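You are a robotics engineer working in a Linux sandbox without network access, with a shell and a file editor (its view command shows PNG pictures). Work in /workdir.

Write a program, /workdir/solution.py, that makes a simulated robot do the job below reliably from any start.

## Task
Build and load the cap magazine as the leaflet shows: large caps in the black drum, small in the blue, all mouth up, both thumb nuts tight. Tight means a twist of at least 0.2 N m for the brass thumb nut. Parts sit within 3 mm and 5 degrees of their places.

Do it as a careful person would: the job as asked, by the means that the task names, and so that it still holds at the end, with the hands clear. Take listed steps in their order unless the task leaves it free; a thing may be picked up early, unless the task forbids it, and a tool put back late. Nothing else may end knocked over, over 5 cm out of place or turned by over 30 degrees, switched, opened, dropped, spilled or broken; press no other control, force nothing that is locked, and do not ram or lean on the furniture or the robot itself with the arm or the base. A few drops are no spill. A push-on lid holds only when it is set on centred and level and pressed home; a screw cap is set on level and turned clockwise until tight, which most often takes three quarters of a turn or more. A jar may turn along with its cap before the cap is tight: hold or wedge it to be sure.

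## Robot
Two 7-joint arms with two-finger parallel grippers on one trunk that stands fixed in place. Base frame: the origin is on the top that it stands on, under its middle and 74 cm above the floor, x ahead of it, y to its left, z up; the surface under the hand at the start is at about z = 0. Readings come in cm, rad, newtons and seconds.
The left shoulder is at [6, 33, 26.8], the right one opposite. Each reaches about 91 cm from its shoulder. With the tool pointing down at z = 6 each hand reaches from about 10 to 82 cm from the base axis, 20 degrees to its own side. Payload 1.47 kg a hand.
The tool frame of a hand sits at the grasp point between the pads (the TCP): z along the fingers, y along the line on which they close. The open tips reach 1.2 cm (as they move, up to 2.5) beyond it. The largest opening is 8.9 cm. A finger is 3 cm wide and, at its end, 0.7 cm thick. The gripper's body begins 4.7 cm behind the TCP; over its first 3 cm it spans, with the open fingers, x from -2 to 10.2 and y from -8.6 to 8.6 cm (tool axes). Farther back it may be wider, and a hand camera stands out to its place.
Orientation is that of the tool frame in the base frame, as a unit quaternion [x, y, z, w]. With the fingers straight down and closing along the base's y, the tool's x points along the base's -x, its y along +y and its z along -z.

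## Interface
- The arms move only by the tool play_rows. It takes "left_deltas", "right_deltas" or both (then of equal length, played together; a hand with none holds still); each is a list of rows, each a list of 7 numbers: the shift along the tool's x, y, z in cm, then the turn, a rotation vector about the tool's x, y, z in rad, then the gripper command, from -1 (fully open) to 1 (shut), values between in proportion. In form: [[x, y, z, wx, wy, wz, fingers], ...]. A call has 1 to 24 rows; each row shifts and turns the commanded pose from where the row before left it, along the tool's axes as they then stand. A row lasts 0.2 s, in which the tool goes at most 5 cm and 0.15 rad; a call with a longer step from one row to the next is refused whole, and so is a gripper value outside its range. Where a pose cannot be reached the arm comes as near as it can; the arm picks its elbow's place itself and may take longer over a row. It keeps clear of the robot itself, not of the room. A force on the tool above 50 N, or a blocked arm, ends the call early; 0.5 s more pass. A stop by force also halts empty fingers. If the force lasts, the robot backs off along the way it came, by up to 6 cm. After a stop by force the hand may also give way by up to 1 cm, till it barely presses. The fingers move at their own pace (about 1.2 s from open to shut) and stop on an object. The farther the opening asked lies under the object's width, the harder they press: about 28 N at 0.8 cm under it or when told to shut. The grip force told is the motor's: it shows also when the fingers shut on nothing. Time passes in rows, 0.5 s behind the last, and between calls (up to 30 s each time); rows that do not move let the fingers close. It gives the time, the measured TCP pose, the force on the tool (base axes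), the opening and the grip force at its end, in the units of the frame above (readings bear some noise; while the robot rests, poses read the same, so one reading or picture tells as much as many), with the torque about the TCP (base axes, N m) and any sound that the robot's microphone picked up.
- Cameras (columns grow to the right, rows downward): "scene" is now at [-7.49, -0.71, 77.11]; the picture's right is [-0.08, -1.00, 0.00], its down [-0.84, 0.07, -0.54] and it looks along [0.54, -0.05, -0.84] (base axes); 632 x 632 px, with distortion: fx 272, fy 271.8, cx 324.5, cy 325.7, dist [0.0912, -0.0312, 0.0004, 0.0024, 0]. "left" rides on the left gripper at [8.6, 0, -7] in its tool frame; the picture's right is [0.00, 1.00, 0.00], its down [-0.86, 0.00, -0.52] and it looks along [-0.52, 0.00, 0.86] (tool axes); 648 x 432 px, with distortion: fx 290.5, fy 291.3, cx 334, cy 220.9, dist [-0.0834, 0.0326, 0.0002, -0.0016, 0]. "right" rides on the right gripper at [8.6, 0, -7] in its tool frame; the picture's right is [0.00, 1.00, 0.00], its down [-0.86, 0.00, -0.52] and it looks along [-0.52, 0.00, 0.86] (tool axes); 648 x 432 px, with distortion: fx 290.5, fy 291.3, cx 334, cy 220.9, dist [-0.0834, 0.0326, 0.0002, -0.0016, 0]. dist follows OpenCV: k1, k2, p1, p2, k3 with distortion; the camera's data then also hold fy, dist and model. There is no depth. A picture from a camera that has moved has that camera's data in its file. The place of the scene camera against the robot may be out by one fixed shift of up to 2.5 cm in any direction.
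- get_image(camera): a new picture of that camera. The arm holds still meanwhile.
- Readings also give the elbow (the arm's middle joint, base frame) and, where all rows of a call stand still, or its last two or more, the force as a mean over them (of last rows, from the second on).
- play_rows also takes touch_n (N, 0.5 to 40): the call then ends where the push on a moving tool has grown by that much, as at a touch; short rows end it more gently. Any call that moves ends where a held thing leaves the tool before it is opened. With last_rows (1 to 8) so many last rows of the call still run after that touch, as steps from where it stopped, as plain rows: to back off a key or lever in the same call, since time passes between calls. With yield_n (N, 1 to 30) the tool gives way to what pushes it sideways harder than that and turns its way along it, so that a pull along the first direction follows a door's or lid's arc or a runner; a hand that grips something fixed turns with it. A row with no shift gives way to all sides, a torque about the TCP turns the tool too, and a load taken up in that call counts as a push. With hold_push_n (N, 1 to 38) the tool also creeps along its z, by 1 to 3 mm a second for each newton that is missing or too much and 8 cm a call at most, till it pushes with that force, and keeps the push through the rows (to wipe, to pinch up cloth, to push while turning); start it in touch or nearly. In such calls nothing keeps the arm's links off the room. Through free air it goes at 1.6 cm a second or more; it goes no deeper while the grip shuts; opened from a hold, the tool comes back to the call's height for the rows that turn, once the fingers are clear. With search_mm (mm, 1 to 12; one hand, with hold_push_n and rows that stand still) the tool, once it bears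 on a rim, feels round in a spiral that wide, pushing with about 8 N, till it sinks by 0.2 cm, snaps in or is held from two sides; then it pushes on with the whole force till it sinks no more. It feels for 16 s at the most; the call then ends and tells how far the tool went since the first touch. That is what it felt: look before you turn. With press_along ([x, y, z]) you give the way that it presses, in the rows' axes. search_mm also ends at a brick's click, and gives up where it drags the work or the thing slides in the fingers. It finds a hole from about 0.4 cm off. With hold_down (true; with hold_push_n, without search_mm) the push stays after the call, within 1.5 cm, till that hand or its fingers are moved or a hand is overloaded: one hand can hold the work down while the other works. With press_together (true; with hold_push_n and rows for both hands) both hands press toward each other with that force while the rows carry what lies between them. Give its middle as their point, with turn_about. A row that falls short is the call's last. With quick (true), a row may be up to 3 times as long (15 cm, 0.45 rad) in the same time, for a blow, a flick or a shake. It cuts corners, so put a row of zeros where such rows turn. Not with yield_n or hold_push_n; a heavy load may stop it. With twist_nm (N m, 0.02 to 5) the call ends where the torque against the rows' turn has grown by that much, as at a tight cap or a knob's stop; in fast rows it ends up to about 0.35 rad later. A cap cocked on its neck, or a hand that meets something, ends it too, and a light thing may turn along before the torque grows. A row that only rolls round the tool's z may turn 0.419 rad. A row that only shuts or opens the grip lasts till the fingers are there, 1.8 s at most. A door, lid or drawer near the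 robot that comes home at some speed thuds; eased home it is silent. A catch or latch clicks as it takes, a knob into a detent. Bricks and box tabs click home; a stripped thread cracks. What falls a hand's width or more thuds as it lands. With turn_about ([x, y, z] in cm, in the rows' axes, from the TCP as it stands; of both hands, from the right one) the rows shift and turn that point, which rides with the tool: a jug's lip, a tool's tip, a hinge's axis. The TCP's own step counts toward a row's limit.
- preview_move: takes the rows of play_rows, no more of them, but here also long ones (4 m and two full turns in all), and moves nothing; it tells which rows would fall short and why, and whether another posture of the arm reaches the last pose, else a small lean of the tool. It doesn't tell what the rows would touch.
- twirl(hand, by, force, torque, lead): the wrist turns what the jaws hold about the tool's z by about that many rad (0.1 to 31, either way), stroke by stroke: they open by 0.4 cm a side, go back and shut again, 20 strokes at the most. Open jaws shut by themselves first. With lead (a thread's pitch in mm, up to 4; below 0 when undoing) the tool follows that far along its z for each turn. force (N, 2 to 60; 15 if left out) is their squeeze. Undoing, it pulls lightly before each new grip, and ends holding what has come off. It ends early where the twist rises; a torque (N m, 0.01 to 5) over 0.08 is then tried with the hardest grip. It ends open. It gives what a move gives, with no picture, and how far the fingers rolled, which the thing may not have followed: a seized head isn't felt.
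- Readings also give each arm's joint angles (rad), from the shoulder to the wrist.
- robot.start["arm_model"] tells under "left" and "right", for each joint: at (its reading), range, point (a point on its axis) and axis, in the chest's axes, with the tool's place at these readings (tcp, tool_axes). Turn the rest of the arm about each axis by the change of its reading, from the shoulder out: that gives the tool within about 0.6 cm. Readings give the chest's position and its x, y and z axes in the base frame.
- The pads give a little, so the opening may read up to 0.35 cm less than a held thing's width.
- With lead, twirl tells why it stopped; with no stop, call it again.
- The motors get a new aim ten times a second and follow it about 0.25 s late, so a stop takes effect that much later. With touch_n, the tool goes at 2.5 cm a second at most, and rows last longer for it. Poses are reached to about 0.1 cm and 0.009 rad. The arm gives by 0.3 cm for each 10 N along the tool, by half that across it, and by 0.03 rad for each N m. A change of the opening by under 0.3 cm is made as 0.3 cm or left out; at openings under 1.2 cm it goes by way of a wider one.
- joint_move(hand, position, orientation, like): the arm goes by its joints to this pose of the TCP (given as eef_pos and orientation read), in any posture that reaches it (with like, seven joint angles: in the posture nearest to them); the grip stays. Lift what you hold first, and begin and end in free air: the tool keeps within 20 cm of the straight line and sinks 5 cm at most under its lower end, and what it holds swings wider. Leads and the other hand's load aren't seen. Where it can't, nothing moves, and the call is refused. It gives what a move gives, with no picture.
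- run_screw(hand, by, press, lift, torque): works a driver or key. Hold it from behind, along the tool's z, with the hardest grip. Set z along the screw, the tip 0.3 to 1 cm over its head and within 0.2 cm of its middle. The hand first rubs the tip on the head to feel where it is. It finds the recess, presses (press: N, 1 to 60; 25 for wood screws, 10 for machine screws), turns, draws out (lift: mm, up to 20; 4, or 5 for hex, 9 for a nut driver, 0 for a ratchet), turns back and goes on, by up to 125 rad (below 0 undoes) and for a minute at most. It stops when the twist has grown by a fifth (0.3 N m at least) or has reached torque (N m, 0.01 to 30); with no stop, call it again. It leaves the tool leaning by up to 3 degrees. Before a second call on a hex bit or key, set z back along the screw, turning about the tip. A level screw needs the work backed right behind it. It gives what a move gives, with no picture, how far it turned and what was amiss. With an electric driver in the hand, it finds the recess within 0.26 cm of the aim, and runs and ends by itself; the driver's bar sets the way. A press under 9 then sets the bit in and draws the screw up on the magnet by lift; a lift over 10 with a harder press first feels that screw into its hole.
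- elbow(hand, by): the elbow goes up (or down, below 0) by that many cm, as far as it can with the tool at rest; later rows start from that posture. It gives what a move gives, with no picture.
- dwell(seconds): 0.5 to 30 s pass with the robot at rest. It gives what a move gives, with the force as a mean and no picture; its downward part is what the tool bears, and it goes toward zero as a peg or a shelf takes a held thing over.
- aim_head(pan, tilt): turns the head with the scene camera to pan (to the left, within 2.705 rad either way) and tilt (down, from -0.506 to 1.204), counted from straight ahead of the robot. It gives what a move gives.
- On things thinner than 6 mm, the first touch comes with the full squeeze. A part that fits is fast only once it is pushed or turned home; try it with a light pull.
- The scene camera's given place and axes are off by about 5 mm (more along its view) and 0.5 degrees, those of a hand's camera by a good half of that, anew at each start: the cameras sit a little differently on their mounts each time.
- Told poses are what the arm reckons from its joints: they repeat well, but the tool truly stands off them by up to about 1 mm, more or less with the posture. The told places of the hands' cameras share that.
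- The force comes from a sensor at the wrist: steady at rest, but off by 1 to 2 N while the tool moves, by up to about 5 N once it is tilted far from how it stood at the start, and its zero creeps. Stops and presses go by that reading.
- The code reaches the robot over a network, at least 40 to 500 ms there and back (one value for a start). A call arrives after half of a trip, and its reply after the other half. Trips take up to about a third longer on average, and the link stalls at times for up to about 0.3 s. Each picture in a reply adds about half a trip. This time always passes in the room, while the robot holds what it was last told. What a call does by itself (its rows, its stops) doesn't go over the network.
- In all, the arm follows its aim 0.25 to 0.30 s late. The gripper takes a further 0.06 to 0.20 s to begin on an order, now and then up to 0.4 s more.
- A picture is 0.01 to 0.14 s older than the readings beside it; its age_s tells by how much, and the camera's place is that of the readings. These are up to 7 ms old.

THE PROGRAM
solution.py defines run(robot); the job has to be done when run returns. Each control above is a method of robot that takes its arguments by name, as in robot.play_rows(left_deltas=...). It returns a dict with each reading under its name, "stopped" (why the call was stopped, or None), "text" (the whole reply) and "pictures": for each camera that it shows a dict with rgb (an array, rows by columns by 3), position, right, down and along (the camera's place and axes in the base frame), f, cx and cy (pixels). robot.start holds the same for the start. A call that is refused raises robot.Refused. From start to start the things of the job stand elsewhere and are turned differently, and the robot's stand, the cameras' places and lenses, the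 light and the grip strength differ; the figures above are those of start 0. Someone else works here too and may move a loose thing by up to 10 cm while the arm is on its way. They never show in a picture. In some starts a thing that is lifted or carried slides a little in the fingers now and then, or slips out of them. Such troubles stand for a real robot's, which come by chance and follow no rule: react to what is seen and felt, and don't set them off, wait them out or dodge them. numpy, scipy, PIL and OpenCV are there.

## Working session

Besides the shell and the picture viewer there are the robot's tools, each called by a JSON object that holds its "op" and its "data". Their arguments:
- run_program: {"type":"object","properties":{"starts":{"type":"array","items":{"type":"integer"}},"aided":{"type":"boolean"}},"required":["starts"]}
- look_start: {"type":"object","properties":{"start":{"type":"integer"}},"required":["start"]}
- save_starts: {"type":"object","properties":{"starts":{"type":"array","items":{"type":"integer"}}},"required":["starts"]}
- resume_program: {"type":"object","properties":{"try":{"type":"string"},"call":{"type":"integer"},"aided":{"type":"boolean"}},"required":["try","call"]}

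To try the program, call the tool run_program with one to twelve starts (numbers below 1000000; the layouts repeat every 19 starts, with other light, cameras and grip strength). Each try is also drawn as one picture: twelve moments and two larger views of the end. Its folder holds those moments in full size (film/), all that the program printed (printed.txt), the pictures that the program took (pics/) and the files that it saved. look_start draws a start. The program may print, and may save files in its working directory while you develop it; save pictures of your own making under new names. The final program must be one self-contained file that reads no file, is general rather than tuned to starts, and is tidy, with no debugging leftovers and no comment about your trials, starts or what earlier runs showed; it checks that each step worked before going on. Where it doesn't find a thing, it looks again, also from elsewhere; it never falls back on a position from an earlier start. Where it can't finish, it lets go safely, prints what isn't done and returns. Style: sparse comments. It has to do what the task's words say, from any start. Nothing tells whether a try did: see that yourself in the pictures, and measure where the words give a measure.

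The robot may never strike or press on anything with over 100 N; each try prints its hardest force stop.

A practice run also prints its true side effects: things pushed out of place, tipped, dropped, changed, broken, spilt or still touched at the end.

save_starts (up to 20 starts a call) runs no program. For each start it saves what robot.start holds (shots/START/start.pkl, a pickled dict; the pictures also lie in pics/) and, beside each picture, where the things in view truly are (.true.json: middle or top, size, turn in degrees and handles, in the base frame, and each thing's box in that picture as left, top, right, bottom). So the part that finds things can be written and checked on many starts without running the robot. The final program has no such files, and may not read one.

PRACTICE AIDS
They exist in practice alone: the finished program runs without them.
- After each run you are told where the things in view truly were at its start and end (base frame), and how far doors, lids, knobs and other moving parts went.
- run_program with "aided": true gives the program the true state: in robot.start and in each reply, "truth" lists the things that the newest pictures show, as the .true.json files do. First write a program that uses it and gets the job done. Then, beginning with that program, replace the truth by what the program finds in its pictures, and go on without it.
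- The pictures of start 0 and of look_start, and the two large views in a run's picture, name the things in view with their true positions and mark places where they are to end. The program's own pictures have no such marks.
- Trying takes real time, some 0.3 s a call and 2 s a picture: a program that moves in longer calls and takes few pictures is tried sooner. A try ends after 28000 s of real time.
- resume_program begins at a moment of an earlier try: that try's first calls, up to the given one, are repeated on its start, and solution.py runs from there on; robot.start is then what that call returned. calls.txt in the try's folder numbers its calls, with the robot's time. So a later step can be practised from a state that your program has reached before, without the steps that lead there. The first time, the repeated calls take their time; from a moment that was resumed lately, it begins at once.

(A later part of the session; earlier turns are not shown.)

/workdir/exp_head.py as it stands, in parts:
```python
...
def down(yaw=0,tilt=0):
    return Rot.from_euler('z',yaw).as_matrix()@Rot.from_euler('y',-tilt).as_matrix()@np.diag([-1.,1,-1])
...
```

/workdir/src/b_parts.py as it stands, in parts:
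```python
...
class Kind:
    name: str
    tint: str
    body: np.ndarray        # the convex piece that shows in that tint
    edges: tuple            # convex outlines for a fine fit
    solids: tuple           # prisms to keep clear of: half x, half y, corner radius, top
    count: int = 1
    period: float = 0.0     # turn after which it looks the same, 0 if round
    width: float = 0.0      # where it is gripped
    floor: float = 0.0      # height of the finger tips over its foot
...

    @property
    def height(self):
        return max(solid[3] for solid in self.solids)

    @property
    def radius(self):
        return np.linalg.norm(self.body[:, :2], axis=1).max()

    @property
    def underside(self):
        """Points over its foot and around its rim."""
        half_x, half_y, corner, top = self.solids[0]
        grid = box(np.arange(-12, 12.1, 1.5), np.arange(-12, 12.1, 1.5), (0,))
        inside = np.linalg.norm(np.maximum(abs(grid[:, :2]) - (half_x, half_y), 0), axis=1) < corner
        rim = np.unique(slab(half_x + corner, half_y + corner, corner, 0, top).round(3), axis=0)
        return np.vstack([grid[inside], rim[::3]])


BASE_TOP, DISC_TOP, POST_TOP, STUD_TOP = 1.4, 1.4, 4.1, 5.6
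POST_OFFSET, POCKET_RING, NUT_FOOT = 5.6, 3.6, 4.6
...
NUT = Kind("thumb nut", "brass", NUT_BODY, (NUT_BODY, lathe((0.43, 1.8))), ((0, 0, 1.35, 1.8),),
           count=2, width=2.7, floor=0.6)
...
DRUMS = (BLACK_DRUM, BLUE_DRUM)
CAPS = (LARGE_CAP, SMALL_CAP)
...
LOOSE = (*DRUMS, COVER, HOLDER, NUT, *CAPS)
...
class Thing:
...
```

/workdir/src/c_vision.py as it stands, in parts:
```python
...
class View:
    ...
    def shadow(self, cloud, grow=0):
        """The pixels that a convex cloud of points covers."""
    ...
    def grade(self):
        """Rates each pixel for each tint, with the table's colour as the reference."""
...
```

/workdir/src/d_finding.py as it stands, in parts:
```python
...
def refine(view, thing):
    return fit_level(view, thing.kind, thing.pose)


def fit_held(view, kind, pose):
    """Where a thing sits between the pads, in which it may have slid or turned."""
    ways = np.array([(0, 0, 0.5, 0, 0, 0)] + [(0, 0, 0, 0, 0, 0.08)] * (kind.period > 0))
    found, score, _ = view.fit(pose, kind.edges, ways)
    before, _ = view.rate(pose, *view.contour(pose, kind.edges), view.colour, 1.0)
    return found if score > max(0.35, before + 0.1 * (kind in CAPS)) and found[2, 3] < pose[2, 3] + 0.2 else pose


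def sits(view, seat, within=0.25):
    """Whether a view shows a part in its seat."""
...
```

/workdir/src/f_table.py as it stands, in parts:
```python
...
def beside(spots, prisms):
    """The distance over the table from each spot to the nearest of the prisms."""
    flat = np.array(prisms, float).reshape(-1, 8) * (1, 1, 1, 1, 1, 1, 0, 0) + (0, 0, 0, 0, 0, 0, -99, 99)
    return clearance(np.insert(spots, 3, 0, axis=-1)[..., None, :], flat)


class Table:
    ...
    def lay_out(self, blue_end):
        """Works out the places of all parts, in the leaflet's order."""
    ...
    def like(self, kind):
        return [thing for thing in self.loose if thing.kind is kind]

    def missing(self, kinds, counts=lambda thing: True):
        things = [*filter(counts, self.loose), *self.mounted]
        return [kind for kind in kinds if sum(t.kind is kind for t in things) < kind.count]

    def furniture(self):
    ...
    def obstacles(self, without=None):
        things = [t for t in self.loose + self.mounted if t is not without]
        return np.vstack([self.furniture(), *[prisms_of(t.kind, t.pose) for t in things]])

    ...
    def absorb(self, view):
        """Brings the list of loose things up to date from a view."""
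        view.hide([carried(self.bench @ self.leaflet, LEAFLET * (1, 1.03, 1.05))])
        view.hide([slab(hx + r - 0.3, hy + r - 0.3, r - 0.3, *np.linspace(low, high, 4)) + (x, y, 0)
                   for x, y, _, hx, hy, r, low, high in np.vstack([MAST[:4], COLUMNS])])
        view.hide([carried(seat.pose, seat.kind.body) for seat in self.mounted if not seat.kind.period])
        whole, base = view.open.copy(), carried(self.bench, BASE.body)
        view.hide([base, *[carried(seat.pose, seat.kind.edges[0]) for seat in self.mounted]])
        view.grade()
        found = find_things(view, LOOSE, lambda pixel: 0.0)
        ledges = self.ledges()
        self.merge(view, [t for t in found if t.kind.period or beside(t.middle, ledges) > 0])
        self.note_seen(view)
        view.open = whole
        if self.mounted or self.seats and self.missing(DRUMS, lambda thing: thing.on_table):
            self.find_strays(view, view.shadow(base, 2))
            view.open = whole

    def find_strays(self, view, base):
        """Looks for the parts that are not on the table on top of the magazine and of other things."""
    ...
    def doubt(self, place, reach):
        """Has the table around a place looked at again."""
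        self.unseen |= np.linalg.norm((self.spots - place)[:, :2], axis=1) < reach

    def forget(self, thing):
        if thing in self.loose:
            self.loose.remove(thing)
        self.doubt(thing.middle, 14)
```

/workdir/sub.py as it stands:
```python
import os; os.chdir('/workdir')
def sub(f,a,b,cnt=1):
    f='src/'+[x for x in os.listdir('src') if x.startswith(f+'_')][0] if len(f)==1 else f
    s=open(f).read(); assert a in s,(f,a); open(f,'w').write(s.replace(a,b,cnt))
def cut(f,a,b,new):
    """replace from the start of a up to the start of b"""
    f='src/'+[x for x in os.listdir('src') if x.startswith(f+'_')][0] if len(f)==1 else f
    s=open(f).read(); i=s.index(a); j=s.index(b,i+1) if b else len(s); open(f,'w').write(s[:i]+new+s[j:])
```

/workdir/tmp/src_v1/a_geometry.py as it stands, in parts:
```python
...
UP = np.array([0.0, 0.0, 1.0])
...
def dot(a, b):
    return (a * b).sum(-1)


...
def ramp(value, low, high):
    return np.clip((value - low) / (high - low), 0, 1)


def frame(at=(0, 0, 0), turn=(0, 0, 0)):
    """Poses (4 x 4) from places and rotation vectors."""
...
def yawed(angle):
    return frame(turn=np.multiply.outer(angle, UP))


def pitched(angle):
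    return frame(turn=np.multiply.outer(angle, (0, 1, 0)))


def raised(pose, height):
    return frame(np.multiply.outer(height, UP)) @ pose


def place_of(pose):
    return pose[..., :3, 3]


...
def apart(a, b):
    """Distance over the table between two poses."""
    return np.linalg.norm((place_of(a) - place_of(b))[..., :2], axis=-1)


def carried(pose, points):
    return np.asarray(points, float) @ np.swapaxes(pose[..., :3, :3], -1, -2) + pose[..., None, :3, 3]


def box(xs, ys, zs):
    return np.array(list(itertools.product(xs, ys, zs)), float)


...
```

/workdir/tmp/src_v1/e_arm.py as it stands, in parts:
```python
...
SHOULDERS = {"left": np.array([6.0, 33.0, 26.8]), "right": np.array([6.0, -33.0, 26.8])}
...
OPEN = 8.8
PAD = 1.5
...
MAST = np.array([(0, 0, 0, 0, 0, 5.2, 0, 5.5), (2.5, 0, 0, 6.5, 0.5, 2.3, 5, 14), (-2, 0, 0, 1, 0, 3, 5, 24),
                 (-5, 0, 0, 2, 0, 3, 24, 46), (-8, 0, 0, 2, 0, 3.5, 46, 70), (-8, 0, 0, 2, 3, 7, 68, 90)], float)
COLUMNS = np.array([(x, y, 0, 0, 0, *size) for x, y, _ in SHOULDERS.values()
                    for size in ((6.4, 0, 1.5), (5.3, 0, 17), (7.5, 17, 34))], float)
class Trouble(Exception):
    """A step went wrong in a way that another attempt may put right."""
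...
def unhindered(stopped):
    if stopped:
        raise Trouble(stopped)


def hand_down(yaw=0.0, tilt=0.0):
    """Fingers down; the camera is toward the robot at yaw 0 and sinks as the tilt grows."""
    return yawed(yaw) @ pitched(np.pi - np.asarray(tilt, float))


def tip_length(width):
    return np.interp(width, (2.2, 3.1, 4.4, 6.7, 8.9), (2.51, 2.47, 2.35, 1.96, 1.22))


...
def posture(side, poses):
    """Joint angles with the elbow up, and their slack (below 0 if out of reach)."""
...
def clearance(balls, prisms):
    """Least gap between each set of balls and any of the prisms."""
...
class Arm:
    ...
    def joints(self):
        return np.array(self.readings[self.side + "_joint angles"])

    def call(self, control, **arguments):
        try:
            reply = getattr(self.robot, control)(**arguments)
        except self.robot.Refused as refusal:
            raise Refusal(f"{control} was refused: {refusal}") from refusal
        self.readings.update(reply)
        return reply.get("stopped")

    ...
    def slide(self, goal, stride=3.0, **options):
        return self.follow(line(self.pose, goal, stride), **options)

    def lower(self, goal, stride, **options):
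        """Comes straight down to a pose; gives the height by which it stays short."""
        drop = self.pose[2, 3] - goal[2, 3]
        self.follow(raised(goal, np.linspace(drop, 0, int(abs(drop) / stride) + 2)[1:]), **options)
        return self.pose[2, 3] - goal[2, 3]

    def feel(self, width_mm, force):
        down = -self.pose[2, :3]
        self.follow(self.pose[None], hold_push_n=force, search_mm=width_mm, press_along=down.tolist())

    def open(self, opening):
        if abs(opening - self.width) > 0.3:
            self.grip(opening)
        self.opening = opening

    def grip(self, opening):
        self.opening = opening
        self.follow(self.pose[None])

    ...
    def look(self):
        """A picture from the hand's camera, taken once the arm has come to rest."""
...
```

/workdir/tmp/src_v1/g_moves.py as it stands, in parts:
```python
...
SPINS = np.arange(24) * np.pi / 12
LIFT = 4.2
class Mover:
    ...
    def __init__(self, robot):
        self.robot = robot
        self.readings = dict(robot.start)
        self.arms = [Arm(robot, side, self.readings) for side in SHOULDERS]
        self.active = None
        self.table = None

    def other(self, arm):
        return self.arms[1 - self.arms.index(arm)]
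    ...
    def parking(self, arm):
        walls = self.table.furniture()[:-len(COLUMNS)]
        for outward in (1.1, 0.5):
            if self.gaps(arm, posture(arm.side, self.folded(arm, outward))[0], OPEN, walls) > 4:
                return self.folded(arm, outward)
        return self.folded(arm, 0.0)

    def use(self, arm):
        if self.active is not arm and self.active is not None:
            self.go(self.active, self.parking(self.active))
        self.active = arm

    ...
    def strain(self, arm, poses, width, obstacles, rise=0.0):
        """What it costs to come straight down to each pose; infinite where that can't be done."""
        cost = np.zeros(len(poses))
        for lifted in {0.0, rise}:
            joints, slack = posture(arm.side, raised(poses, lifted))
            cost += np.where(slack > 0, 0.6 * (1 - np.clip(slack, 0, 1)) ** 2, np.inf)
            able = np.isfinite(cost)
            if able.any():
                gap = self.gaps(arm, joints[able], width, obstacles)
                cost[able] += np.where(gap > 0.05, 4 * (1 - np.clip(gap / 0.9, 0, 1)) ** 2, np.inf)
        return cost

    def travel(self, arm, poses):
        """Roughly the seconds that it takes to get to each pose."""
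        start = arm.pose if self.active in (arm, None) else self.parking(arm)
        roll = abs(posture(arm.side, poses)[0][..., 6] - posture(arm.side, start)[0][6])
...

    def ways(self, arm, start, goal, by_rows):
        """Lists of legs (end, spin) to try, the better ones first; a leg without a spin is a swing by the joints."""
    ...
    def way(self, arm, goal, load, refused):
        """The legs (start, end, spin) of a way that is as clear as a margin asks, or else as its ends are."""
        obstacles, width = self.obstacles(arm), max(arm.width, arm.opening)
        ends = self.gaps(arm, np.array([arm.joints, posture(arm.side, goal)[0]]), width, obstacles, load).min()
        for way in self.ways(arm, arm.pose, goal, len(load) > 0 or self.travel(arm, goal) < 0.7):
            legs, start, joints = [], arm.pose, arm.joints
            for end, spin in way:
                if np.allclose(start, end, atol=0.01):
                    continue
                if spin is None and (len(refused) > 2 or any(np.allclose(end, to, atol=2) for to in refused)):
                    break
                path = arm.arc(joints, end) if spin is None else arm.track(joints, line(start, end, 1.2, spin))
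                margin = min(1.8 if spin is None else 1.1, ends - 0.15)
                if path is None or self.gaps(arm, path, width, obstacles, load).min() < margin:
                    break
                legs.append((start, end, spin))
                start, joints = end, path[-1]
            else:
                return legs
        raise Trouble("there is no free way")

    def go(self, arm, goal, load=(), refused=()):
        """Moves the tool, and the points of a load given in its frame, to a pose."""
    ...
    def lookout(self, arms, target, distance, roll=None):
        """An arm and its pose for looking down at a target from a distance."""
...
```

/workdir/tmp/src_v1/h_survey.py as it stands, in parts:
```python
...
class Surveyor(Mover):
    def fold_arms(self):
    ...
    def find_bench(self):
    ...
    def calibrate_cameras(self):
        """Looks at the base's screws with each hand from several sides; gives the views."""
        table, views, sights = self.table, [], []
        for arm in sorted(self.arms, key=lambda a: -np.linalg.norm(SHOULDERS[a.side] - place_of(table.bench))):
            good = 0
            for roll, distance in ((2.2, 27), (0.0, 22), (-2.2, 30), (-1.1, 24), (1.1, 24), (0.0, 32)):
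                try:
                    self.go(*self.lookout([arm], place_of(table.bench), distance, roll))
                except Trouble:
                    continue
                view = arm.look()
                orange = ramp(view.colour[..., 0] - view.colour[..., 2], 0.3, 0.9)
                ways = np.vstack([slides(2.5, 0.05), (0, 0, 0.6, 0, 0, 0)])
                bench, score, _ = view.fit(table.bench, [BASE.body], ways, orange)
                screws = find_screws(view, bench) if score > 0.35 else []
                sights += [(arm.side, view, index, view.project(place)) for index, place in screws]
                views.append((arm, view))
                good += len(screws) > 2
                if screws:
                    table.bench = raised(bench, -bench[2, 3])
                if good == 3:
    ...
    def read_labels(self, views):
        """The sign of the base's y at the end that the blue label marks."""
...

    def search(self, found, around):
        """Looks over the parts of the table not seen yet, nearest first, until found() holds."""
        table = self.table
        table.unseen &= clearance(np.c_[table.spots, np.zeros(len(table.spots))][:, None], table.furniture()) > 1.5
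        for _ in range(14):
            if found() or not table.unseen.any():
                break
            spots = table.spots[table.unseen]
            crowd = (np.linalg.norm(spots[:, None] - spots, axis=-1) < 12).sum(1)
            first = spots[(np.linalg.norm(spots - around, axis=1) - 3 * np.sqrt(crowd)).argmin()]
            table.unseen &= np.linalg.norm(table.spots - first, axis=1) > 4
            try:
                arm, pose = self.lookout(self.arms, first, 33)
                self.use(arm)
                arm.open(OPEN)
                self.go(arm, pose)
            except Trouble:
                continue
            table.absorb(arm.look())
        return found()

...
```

View /workdir/tmp/a.png

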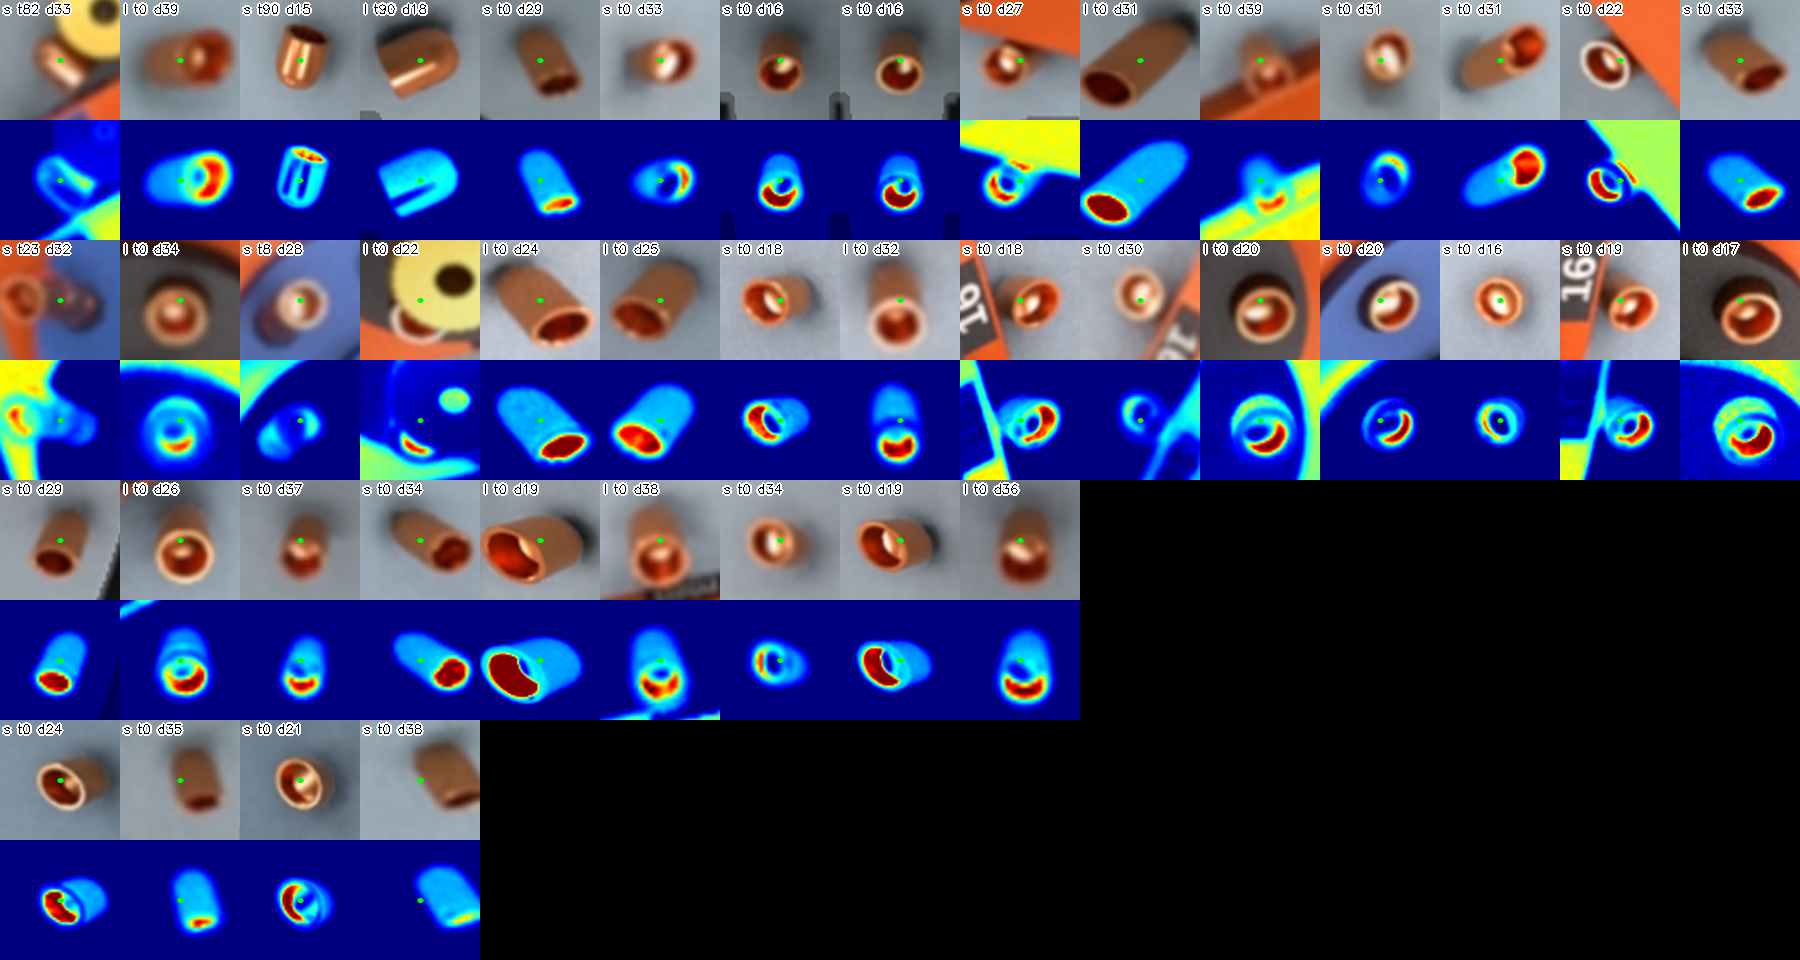

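```bash
cd /workdir && cat > src/i_handle.py <<'E'


# Taking and setting down.

TILTS = (0.0, -0.2, 0.2, -0.4, 0.4, -0.55, 0.55, -0.7, -0.85)
SPARE = 0.9
LEAN = 0.16


def grasps(floor, width, tilt, shift=0.0):
    """Tool poses over the origin with the lowest finger tip at a height, one for each spin."""
    offset = shift + np.sign(tilt) * max(0.0, PAD - 0.25 / max(np.tan(abs(tilt)), 0.01))
    height = floor + (PAD - abs(offset)) * np.sin(abs(tilt))
    return frame(height * UP) @ hand_down(SPINS, tilt) @ frame((-offset, 0, -tip_length(width)))


def rescues(thing):
    """Ways to take a thing that can't go straight to its seat: cost, tool poses, width, turn to give it."""
    kind, axis = thing.kind, thing.pose[:3, 2]
    if kind.period or thing.upright and thing.on_table:
        for tilt in TILTS:
            yield 5 + 4 * abs(tilt), thing.pose @ grasps(kind.floor, kind.width, tilt), kind.width, 0.0
        return
    lying = abs(axis[2]) < 0.5
    foot = frame((*thing.middle[:2], thing.bottom)) @ yawed(np.arctan2(-axis[1], -axis[0]))
    reach, middle = (kind.height / 2, kind.radius) if lying else (kind.radius, kind.height / 2)
    if thing.on_table:
        corner = (reach - 0.3, 0, max(0.0, middle - 0.7) + 2 * PAD * np.sin(LEAN))
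        grasp = frame(corner) @ hand_down(0.0, LEAN) @ frame((PAD, 0, -tip_length(kind.width)))
        yield 1, foot @ yawed(SPINS[:1] if lying else SPINS) @ grasp, kind.width, np.pi / 2
    for tilt, shift in ((0.0, 0.0), (0.0, -0.9), (0.0, 0.9), *[(tilt, 0.0) for tilt in TILTS[1:]]):
        for width, spins in ((kind.width, [0, 12]), (kind.height, [6, 18])) if lying else ((kind.width, slice(None)),):
            poses = foot @ grasps(max(0.15, middle - 0.6), width, tilt, shift)[spins]
            yield 9 + 2 * abs(tilt) + abs(shift) + (width != kind.width), poses, width, 0.0


@dataclass(eq=False)
class Plan:
    cost: float
    arm: Arm
    grasp: np.ndarray
    width: float
    end: np.ndarray = None      # the thing's pose in its seat; without one it goes to a free spot
    turn: float = 0.0           # about the line on which the fingers close, on the way to that spot


class Handler(Surveyor):

    def __init__(self, robot):
        super().__init__(robot)
        self.load = None        # what the hand holds, with its pose in the tool frame
        self.retreat = None     # where the hand came down from
        self.tried = []

    def effort(self, arm, thing, picks, width):
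        """What it costs to take a thing by each of these tool poses."""
        cost = self.strain(arm, picks, width + SPARE, self.obstacles(arm, thing), LIFT)
        for tried in self.tried:
            cost += 4 * (abs((picks - tried) * (2, 2, 2, 1)).max((1, 2)) < 0.8)
        return cost + 0.2 * self.travel(arm, raised(picks, LIFT))

    def plan_move(self, thing, goal, tilts, hover):
        """The easiest way to take a thing that stands on the table and put it at a goal, or None."""
        kind, best = thing.kind, None
        steps = np.arange(len(SPINS))
        fitting = (steps[:, None] - steps) % max(1, round(kind.period / SPINS[1])) == 0
        for tilt, arm in itertools.product(tilts, self.arms):
            if best and best.cost < 4 * abs(tilt):
                break
            holds = grasps(kind.floor, kind.width, tilt)
            picks, puts = thing.pose @ holds, goal @ holds
            take = self.effort(arm, thing, picks, kind.width) + 1.5 * (kind is COVER) * np.sin(SPINS) ** 2
            if np.isfinite(take).any():
                put = self.strain(arm, puts, kind.width + SPARE, self.obstacles(arm, thing), hover)
                roll = posture(arm.side, picks)[0][:, 6, None] - posture(arm.side, puts)[0][:, 6]
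                cost = np.where(fitting, take[:, None] + put + 0.35 * abs(roll) + 4 * abs(tilt), np.inf)
                i, j = np.unravel_index(cost.argmin(), cost.shape)
                if cost[i, j] < (best.cost if best else np.inf):
                    best = Plan(cost[i, j], arm, picks[i], kind.width, goal @ yawed(SPINS[j] - SPINS[i]))
        return best

    def plan_rescue(self, thing):
        best = None
        for (bias, picks, width, turn), arm in itertools.product(rescues(thing), self.arms):
            if best is None or bias < best.cost:
                cost = bias + self.effort(arm, thing, picks, width)
                if cost.min() < (best.cost if best else np.inf):
                    best = Plan(cost.min(), arm, picks[cost.argmin()], width, turn=turn)
        return best

    def examine(self, arm, thing):
        """Looks at a thing from close by and gives it anew, measured finely."""
        view = arm.look()
        thing.quality = 0.0
        self.table.absorb(view)
        found = min(self.table.like(thing.kind), key=lambda t: apart(t.pose, thing.pose), default=None)
        if found is not None and apart(found.pose, thing.pose) < 3:
            pose, score = refine(view, found)
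            if score > found.kind.clear:
                found.pose, found.quality = pose, score
            if score > found.kind.clear or found.quality > 0 and not (found.upright and found.on_table):
                return found
            self.table.forget(found)
        self.table.forget(thing)
        raise Trouble(f"the {thing.kind.name} is not where it was")

    def approach(self, thing, plan, planner):
        """Brings a hand over a thing, ready to take it."""
        for _ in range(4):
            arm = plan.arm
            self.use(arm)
            arm.open(plan.width + SPARE)
            self.go(arm, raised(plan.grasp, LIFT))
            thing = self.examine(arm, thing)
            plan = planner(thing)
            if plan is None:
                break
            if plan.arm is arm and self.travel(arm, raised(plan.grasp, LIFT)) < (0.5 if plan.end is not None else 0.2):
                return thing, plan
        raise Trouble(f"there is no way to take the {thing.kind.name}")

    def take(self, thing, plan, planner):
        try:
            thing, plan = self.approach(thing, plan, planner)
        finally:
            self.tried.append(plan.grasp)
        arm, kind = plan.arm, thing.kind
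        arm.open(plan.width + SPARE)
        tips = carried(plan.grasp, box((-PAD, PAD), (0,), (tip_length(plan.width),)))[:, 2].min()
        self.go(arm, raised(plan.grasp, carried(thing.pose, kind.body)[:, 2].max() + 0.8 - tips))
        self.retreat = raised(plan.grasp, LIFT + 0.8 * (not thing.on_table))
        if arm.lower(plan.grasp, 0.5, touch_n=5) > (0.3 if plan.end is not None else 0.5):
            raise Trouble(f"the fingers met something at the {kind.name}")
        arm.grip(min(kind.width, plan.width) - SPARE)
        if not arm.holds or plan.end is not None and abs(arm.width + 0.04 - kind.width) > 0.2:
            raise Trouble(f"the fingers did not close on a {kind.name}")
        self.table.loose.remove(thing)
        self.load = Thing(kind, np.linalg.inv(arm.pose) @ thing.pose)
        self.load.pose[1, 3] -= self.load.middle[1]
        self.back_off(arm)
        self.check_load(arm)
        return plan

    def back_off(self, arm):
        retreat, self.retreat = self.retreat, None
        unhindered(arm.slide(raised(arm.pose, retreat[2, 3] - arm.pose[2, 3]), 1.5))

    def check_load(self, arm):
        if not arm.holds:
            raise Trouble(f"the {self.load.kind.name} has left the fingers")

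    def carry(self, arm, goal):
        load = self.load
        self.go(arm, goal @ np.linalg.inv(load.pose), carried(load.pose, load.kind.underside))
        self.check_load(arm)
        self.retreat = arm.pose

    def release(self, arm):
        if arm.holds:
            arm.grip(arm.width + SPARE)
        self.load, self.retreat = None, raised(arm.pose, LIFT + 0.5)
        self.back_off(arm)

    def free_place(self, arm, turn):
        """A pose on the table for the load after a turn, or None."""
        load, table = self.load, self.table
        turned = Thing(load.kind, arm.pose @ pitched(turn) @ load.pose)
        rest = frame(-turned.middle * (1, 1, 0) - turned.bottom * UP) @ turned.pose
        spots = table.spots[table.bare & (apart(frame(table.spots), table.bench) < 36)]
        spots = spots[beside(spots, table.obstacles()) > load.kind.solids[0][2] + 2]
        ends = (frame(spots)[:, None] @ yawed(SPINS) @ (np.eye(4) if rest[2, 2] > 0.8 else rest)).reshape(-1, 4, 4)
        tools = ends @ np.linalg.inv(load.pose)
        cost = 0.3 * self.travel(arm, tools) + 0.05 * apart(ends, table.bench)
        cost[posture(arm.side, tools)[1] < 0] = np.inf
        for tried in self.tried:
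            cost += 2 * (apart(ends, tried) < 3)
        best = np.argsort(cost)[:600]
        room = beside(carried(ends[best], load.kind.underside[::2]), table.obstacles()).min(-1, initial=99)
        cost = cost[best] + self.strain(arm, tools[best], arm.width + SPARE, self.obstacles(arm), LIFT)
        cost += np.where(room > 1, 6 / np.maximum(room, 1), np.inf)
        return ends[best[cost.argmin()]] if np.isfinite(cost).any() else None

    def set_down(self, arm, turn=0.0):
        """Puts the load on a free spot of the table."""
        end = self.free_place(arm, turn)
        end = self.free_place(arm, 0.0) if end is None else end
        if end is None:
            raise Trouble(f"there is no room for the {self.load.kind.name}")
        self.carry(arm, raised(end, LIFT))
        goal = end @ np.linalg.inv(self.load.pose)
        if not arm.slide(raised(goal, 1.6), 1.0, touch_n=4):
            arm.lower(raised(goal, -0.3), 0.25, touch_n=3)
        self.table.loose.append(Thing(self.load.kind, end, 0.0))
        self.release(arm)
        self.table.absorb(arm.look())

    def tidy(self):
        """After a mishap: gets the hand clear, and puts down what it still holds."""
        arm = self.active
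        if self.load and not arm.holds:
            self.load = None
            self.table.doubt(place_of(arm.pose), 14)
        if arm.holds and not self.load:
            arm.grip(arm.width + SPARE)
        if self.retreat is not None:
            self.back_off(arm)
        if self.load:
            self.set_down(arm)
E
cat > src/j_job.py <<'E'


# The job.

TWIST, THREAD_MM = 0.3, 1.25


class Assembler(Handler):

    @staticmethod
    def hover(seat):
        """The height of a part's foot over the table before it is lowered into its seat."""
        return max(seat.mouth, POST_TOP) + 0.8

    @staticmethod
    def depth(seat, floor):
        """How far down a part's foot is brought, with the finger tips floor over that."""
        return max(seat.pose[2, 3], seat.mouth + 0.1 - floor) if seat.kind in CAPS else seat.pose[2, 3] - 0.1

    def plan(self, thing, seat):
        depth = self.depth(seat, seat.kind.floor - 0.1)
        plan = None
        if thing.upright and thing.on_table:
            plan = self.plan_move(thing, raised(seat.pose, depth - seat.pose[2, 3]),
                                  TILTS[:1] if seat.kind is NUT else TILTS, self.hover(seat) - depth)
        return plan or self.plan_rescue(thing)

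    def choose(self, seat):
        """A part for a seat and the plan for it: strays on the magazine first, then what is near and easy."""
        options = []
        for thing in sorted(self.table.like(seat.kind), key=lambda t: (t.on_table, apart(t.pose, self.active.pose))):
            plan = self.plan(thing, seat)
            if plan and plan.cost < (2.5 if thing.on_table else 22):
                return thing, plan
            options += [(thing, plan)] * (plan is not None)
        if not options:
            raise Trouble(f"there is no way to take a {seat.kind.name}")
        return min(options, key=lambda option: option[1].cost)

    def push_home(self, arm, seat, end):
        """Lowers the load into its seat, feeling for the way in if it meets a rim."""
        load, kind = self.load, seat.kind
        load.pose = np.linalg.inv(arm.pose) @ fit_held(arm.look(), kind, arm.pose @ load.pose)
        floor = carried(np.linalg.inv(load.pose), box((-PAD, PAD), (0,), (tip_length(kind.width),)))[:, 2].min()
        level = raised(end, -end[2, 3]) @ np.linalg.inv(load.pose)
        inside = seat.pose[2, 3] + 0.3 if kind.period else seat.mouth - 0.17
        arm.lower(raised(level, seat.mouth + 0.35), 1.0, touch_n=5)
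        arm.lower(raised(level, self.depth(seat, floor)), 0.25, touch_n=5)
        for _ in range(1 + (kind in DRUMS)):
            self.check_load(arm)
            if (arm.pose @ load.pose)[2, 3] > inside:
                arm.feel(4, 8)
        self.check_load(arm)
        if (arm.pose @ load.pose)[2, 3] > inside:
            raise Trouble(f"the {kind.name} does not go into its place")

    def twirl(self, arm, way):
        """Turns a nut on (1) or off (-1) until something stops it; gives the reason."""
        for _ in range(5):
            stopped = arm.call("twirl", hand=arm.side, by=31 * way, force=15, torque=TWIST if way > 0 else 1.0,
                               lead=THREAD_MM * way)
            arm.opening = arm.width if arm.width > NUT.width + 0.3 else NUT.width - SPARE
            if stopped or (arm.pose @ self.load.pose)[2, 3] < NUT_FOOT - 0.35:
                return stopped or ""
        return ""

    def tighten(self, arm):
        if "twist" not in self.twirl(arm, 1) or (arm.pose @ self.load.pose)[2, 3] > NUT_FOOT + 0.45:
            self.twirl(arm, -1)
            raise Trouble("the thumb nut does not run down its stud")

    def confirm(self, seats, view=None):
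        """Looks, if need be from several sides, whether the parts are in their seats; empties those that fail."""
        middle = np.mean([place_of(seat.pose) for seat in seats], axis=0)
        for roll in (None, -1.6, 1.6):
            if view is None:
                arm, pose = self.lookout([self.active], middle, 20, roll)
                self.go(arm, pose)
                view = arm.look()
            view.grade()
            seats, view = [seat for seat in seats if not sits(view, seat)], None
            if not seats:
                return True
        for seat in seats:
            seat.filled = False
            self.table.loose.append(Thing(seat.kind, raised(seat.pose, 0.3), 0.0))
        return False

    def advance(self, seat):
        """Takes a part for a seat and mounts it, or lays it ready for that."""
        plan = self.take(*self.choose(seat), lambda thing: self.plan(thing, seat))
        arm = plan.arm
        if plan.end is None:
            self.set_down(arm, plan.turn)
            return
        self.carry(arm, raised(plan.end, self.hover(seat) - plan.end[2, 3]))
        self.push_home(arm, seat, plan.end)
        if seat.kind is NUT:
            self.tighten(arm)
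        seat.filled = True
        self.release(arm)
        self.confirm([seat], arm.look())

    def fill(self, seat):
        self.tried = []
        for _ in range(12):
            try:
                self.tidy()
                if seat.filled or not self.seek(seat.kind):
                    break
                if not seat.filled:
                    self.advance(seat)
            except Trouble as trouble:
                self.troubles.append(str(trouble))
        return seat.filled

    def build(self, seats):
        """Fills seats in their order and makes sure of them."""
        for _ in range(3):
            if not all(self.fill(seat) for seat in seats):
                return False
            if self.confirm([seat for seat in seats if not seat.kind.period]):
                return True
        return False

    def work(self):
        self.survey()
        seats = self.table.seats
        under_cover = [seat.kind for seat in seats].index(COVER)
        return self.build(seats[:under_cover]) and self.build(seats[under_cover:])

    def withdraw(self):
        if self.active is not None:
            for step in (self.tidy, self.tidy, lambda: self.go(self.active, self.parking(self.active))):
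                try:
                    step()
                except Trouble as trouble:
                    self.troubles.append(str(trouble))
E
python - <<'E'
from sub import *
sub('e','''    def call(self''','''    @property
    def holds(self):
        return self.width > self.opening + 0.35

    def call(self''')
sub('g','''        self.table = None
''','''        self.table = None
        self.troubles = []
''')
sub('g','''        for way in self.ways(arm, arm.pose, goal, len(load) > 0 or self.travel(arm, goal) < 0.7):''',
'''        by_rows = dot(arm.pose[:3, 2], goal[:3, 2]) > 0.6 and (len(load) > 0 or self.travel(arm, goal) < 0.7)
        for way in self.ways(arm, arm.pose, goal, by_rows):''')
sub('g','''np.where(slack > 0, 0.6 * (1 - np.clip(slack, 0, 1)) ** 2, np.inf)
''','''np.where(slack > 0, 0.6 * (1 - np.clip(slack, 0, 1)) ** 2 + 6 * ramp(joints[:, 0], 1.2, 1.7), np.inf)
''')
cut('h','    def search(',None,'''    def view_of(self, arms, target, distance, roll=None):
        """A picture of a place from a distance, or None if no hand gets there."""
        try:
            arm, pose = self.lookout(arms, target, distance, roll)
            self.use(arm)
            arm.open(OPEN)
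            self.go(arm, pose)
        except Trouble as trouble:
            self.troubles.append(str(trouble))
            return None
        return arm.look()

    def search(self, kinds, around, looks):
        """Looks over the parts of the table not seen yet, nearest first, until no thing of these kinds is missing."""
        table = self.table
        table.unseen &= beside(table.spots, table.furniture()[:-len(MAST) - len(COLUMNS)]) > 1.5
        table.unseen &= clearance(np.insert(table.spots, 3, 0, axis=1)[:, None], np.vstack([MAST, COLUMNS])) > 1.5
        for _ in range(looks):
            if not table.missing(kinds) or not table.unseen.any():
                break
            spots = table.spots[table.unseen]
            crowd = (np.linalg.norm(spots[:, None] - spots, axis=-1) < 12).sum(1)
            first = spots[(np.linalg.norm((spots - around)[:, :2], axis=1) - 3 * np.sqrt(crowd)).argmin()]
            table.unseen &= np.linalg.norm(table.spots - first, axis=1) > 4
            view = self.view_of(self.arms, first, 33)
            if view:
                table.absorb(view)

    def seek(self, kind):
        """Looks for the parts of a kind whose place is not known; tells whether any is left to take."""
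        table, near = self.table, place_of(self.active.pose) * (1, 1, 0)
        base = place_of(table.bench)
        for target, distance, roll in ((near, 24, None), (base, 24, -1.6), (near, 30, 0.0), (base, 24, 1.6)):
            view = table.missing([kind]) and self.view_of([self.active], target, distance, roll)
            if view:
                table.absorb(view)
        self.search([kind], near, 4)
        if table.missing([kind]) and not table.like(kind):
            table.doubt(near, 200)
            self.search([kind], near, 24)
        return bool(table.like(kind)) or not table.missing([kind])

    def survey(self):
        self.fold_arms()
        self.table = table = self.find_bench()
        views = self.calibrate_cameras()
        for view in views:
            table.absorb(view)
        self.search(LOOSE, carried(table.bench, [(-8, 0, 0)])[0], 14)
        table.lay_out(self.read_labels(views))
''')
sub('h','''        for arm in sorted(self.arms, key=lambda a: -np.linalg.norm(SHOULDERS[a.side] - place_of(table.bench))):
            good = 0''','''        arms = sorted(self.arms, key=lambda a: -np.linalg.norm(SHOULDERS[a.side] - place_of(table.bench)))
        self.active = arms[1]
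        for arm in arms:
            good = 0''')
sub('h','''                try:
                    self.go(*self.lookout([arm], place_of(table.bench), distance, roll))
                except Trouble:
                    continue
                view = arm.look()
''','''                view = self.view_of([arm], place_of(table.bench), distance, roll)
                if view is None:
                    continue
''')
sub('f','''        if self.mounted or self.seats and self.missing(DRUMS, lambda thing: thing.on_table):
            self.find_strays(view, view.shadow(base, 2))
            view.open = whole
''','''        self.find_strays(view, view.shadow(base, 2))
        view.open = whole
''')
E
python tmp/reg.py 012
```

```text
('far', 'lying', '', 'missed') 1
('far', 'lying', '', 'ok') 21
('far', 'lying', 'raised', 'ok') 3
('far', 'up', '', 'missed') 5
('far', 'up', '', 'ok') 76
('far', 'up', '', 'pose') 8
('ghost', np.False_) 49
('near', 'lying', '', 'missed') 1
('near', 'lying', '', 'ok') 8
('near', 'lying', 'raised', 'ok') 1
('near', 'up', '', 'missed') 3
('near', 'up', '', 'ok') 34
('near', 'up', '', 'pose') 1
s per view 1.316742709704808 77
```

```bash
cd /workdir && ls && wc -l src/*.py && cat build.sh && cat src/a_geometry.py src/b_parts.py
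```

```text
__pycache__
build.sh
exp_head.py
geo1.py
geo2.py
geo3.py
geo4.py
kin0.py
lg.sh
mont.py
off.py
pics
runs
shots
solution.py
src
start0
sub.py
tmp
vis0.py
   86 src/a_geometry.py
  107 src/b_parts.py
  155 src/c_vision.py
  197 src/d_finding.py
  263 src/e_arm.py
  165 src/f_table.py
  139 src/g_moves.py
  119 src/h_survey.py
  208 src/i_handle.py
  138 src/j_job.py
   81 src/z_dev.py
 1658 total
#!/bin/bash
# build.sh [final | exp file]
cd /workdir
cat src/[a-y]_*.py > solution.py
if [ "$1" != final ]; then cat src/z_dev.py >> solution.py; [ -n "$1" ] && cat "$1" >> solution.py; fi
python -m py_compile solution.py && wc -l solution.py
"""Builds and loads the cap magazine: drums, caps, cover, thumb nuts. Lengths in cm, angles in rad."""
import itertools
from dataclasses import dataclass

import cv2
import numpy as np
from scipy.optimize import least_squares
from scipy.spatial.transform import Rotation

UP = np.array([0.0, 0.0, 1.0])


def unit(v):
    return v / (np.linalg.norm(v, axis=-1, keepdims=True) + 1e-12)


def dot(a, b):
    return (a * b).sum(-1)


def wrap(angle, period=2 * np.pi):
    return (angle + period / 2) % period - period / 2


def ramp(value, low, high):
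    return np.clip((value - low) / (high - low), 0, 1)


def frame(at=(0, 0, 0), turn=(0, 0, 0)):
    """Poses (4 x 4) from places and rotation vectors."""
    at, turn = np.broadcast_arrays(np.asarray(at, float), np.asarray(turn, float))
    pose = np.zeros(at.shape[:-1] + (4, 4))
    pose[..., :3, :3] = Rotation.from_rotvec(turn.reshape(-1, 3).copy()).as_matrix().reshape(at.shape + (3,))
    pose[..., :3, 3] = at
    pose[..., 3, 3] = 1
    return pose


def yawed(angle):
    return frame(turn=np.multiply.outer(angle, UP))


def pitched(angle):
    return frame(turn=np.multiply.outer(angle, (0, 1, 0)))


def raised(pose, height):
    return frame(np.multiply.outer(height, UP)) @ pose


def place_of(pose):
    return pose[..., :3, 3]


def turn_of(pose):
    return Rotation.from_matrix(pose[..., :3, :3]).as_rotvec()


def yaw_of(pose):
    return np.arctan2(-pose[..., 0, 1], pose[..., 1, 1])


def apart(a, b):
    """Distance over the table between two poses."""
    return np.linalg.norm((place_of(a) - place_of(b))[..., :2], axis=-1)


def carried(pose, points):
    return np.asarray(points, float) @ np.swapaxes(pose[..., :3, :3], -1, -2) + pose[..., None, :3, 3]


def box(xs, ys, zs):
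    return np.array(list(itertools.product(xs, ys, zs)), float)


def lathe(*profile, at=(0, 0), sides=36):
    """Points of a round body from its (radius, height) pairs."""
    a = np.arange(sides) * 2 * np.pi / sides
    return np.vstack([np.c_[at[0] + r * np.cos(a), at[1] + r * np.sin(a), np.full(sides, z)] for r, z in profile])


def slab(half_x, half_y, corner, *heights):
    """Points of a plate with round corners."""
    centres = itertools.product((corner - half_x, half_x - corner), (corner - half_y, half_y - corner))
    return np.vstack([lathe(*[(corner, z) for z in heights], at=at) for at in centres])


# The things of the job. Each has its origin in the middle of its foot.

@dataclass(frozen=True, eq=False)
class Kind:
    name: str
    tint: str
    body: np.ndarray        # the convex piece that shows in that tint
    edges: tuple            # convex outlines for a fine fit
    solids: tuple           # prisms to keep clear of: half x, half y, corner radius, top
    count: int = 1
    period: float = 0.0     # turn after which it looks the same, 0 if round
    width: float = 0.0      # where it is gripped
    floor: float = 0.0      # height of the finger tips over its foot
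    clear: float = 0.55     # least score of a fine fit

    @property
    def height(self):
        return max(solid[3] for solid in self.solids)

    @property
    def radius(self):
        return np.linalg.norm(self.body[:, :2], axis=1).max()

    @property
    def underside(self):
        """Points over its foot and around its rim."""
        half_x, half_y, corner, top = self.solids[0]
        grid = box(np.arange(-12, 12.1, 1.5), np.arange(-12, 12.1, 1.5), (0,))
        inside = np.linalg.norm(np.maximum(abs(grid[:, :2]) - (half_x, half_y), 0), axis=1) < corner
        rim = np.unique(slab(half_x + corner, half_y + corner, corner, 0, top).round(3), axis=0)
        return np.vstack([grid[inside], rim[::3]])


BASE_TOP, DISC_TOP, POST_TOP, STUD_TOP = 1.4, 1.4, 4.1, 5.6
POST_OFFSET, POCKET_RING, NUT_FOOT = 5.6, 3.6, 4.6
POCKETS = yawed(np.radians([90, 30, 150, -30, -150, -90])) @ frame((POCKET_RING, 0, 0))
SCREWS = box((-5.2, 5.2), (-11.6, 11.6), (BASE_TOP,))
LABELS = box((-5.6, 5.6), (-POST_OFFSET, POST_OFFSET), (BASE_TOP,))


def cap(name, radius, height, floor):
    dome = [(radius * np.sin(a), radius * (1 - np.cos(a))) for a in (0.4, 0.8, 1.2, np.pi / 2)]
    body = lathe(*dome, (radius, height))
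    return Kind(name, "copper", body, (body, lathe((0.78 * radius, height))), ((0, 0, radius, height),),
                count=6, width=2 * radius, floor=floor)


def drum(name, tint, pocket):
    body = lathe((4.9, 0), (4.9, DISC_TOP), sides=60)
    pockets = [lathe((pocket, DISC_TOP), at=at[:2]) for at in place_of(POCKETS)]
    return Kind(name, tint, body, (body, *pockets), ((0, 0, 4.9, DISC_TOP), (0, 0, 1.3, 2.6)),
                period=np.pi / 3, width=2.6, floor=1.5)


LARGE_CAP = cap("large cap", 0.8, 2.0, 0.8)
SMALL_CAP = cap("small cap", 0.65, 1.6, 0.65)
BLACK_DRUM = drum("black drum", "dark", 0.9)
BLUE_DRUM = drum("blue drum", "blue", 0.75)
KNOB = lathe((0.7, 0.5), (1.16, 1.5), (1.16, 2.95))
PANE = (slab(5.2, 11, 4, 0.4), *[lathe((1.05, 0.4), at=(0, y)) for y in (-9.15, 9.15)])
COVER = Kind("cover", "dark", KNOB, (*PANE, KNOB), ((1.2, 7, 4, 0.45), (0, 0, 1.2, 3.1)),
             period=np.pi, width=2.4, floor=1.2, clear=0.38)
NUT_BODY = lathe((0.9, 0), (1.35, 0.7), (1.35, 1.8))
NUT = Kind("thumb nut", "brass", NUT_BODY, (NUT_BODY, lathe((0.43, 1.8))), ((0, 0, 1.35, 1.8),),
           count=2, width=2.7, floor=0.6)
HOLDER = Kind("cap holder", "white", slab(3.8, 5.8, 0.8, 0, 1.5), (), ((3, 5, 0.8, 1.5),), count=2, period=np.pi)
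BASE = Kind("base", "copper", slab(6.4, 12.8, 1.2, 0, BASE_TOP), (), ((5.2, 11.6, 1.2, BASE_TOP),), period=np.pi)
SCREW = lathe((0.47, 0.03))
LEAFLET_LEAN, LEAFLET_DEPTH, LEAFLET_TOP = 13.4, 19.3, 26.5
LEAFLET = np.vstack([box((x,), np.linspace(-21, 21, 8), (z,)) for x, z in (
    *np.outer(np.linspace(0, 1, 7), (LEAFLET_LEAN, LEAFLET_TOP)), (LEAFLET_DEPTH, 0))])
METALS = ("copper", "brass")
DRUMS = (BLACK_DRUM, BLUE_DRUM)
CAPS = (LARGE_CAP, SMALL_CAP)
POCKET_FLOORS = (1.7, 1.9)
LOOSE = (*DRUMS, COVER, HOLDER, NUT, *CAPS)


@dataclass(eq=False)
class Thing:
    kind: Kind
    pose: np.ndarray
    quality: float = 1.0

    @property
    def middle(self):
        return carried(self.pose, [(0, 0, self.kind.height / 2)])[0]

    @property
    def bottom(self):
        return carried(self.pose, self.kind.edges[0] if self.kind is COVER else self.kind.body)[:, 2].min()

    @property
    def upright(self):
        return self.pose[2, 2] > 0.999

    @property
    def on_table(self):
        return self.bottom < 0.2 and (self.upright or not self.kind.period)


@dataclass(eq=False)
class Seat(Thing):
    """A part's place in the magazine."""
    mouth: float = STUD_TOP     # height at which the part's foot meets its guide
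    filled: bool = False
```

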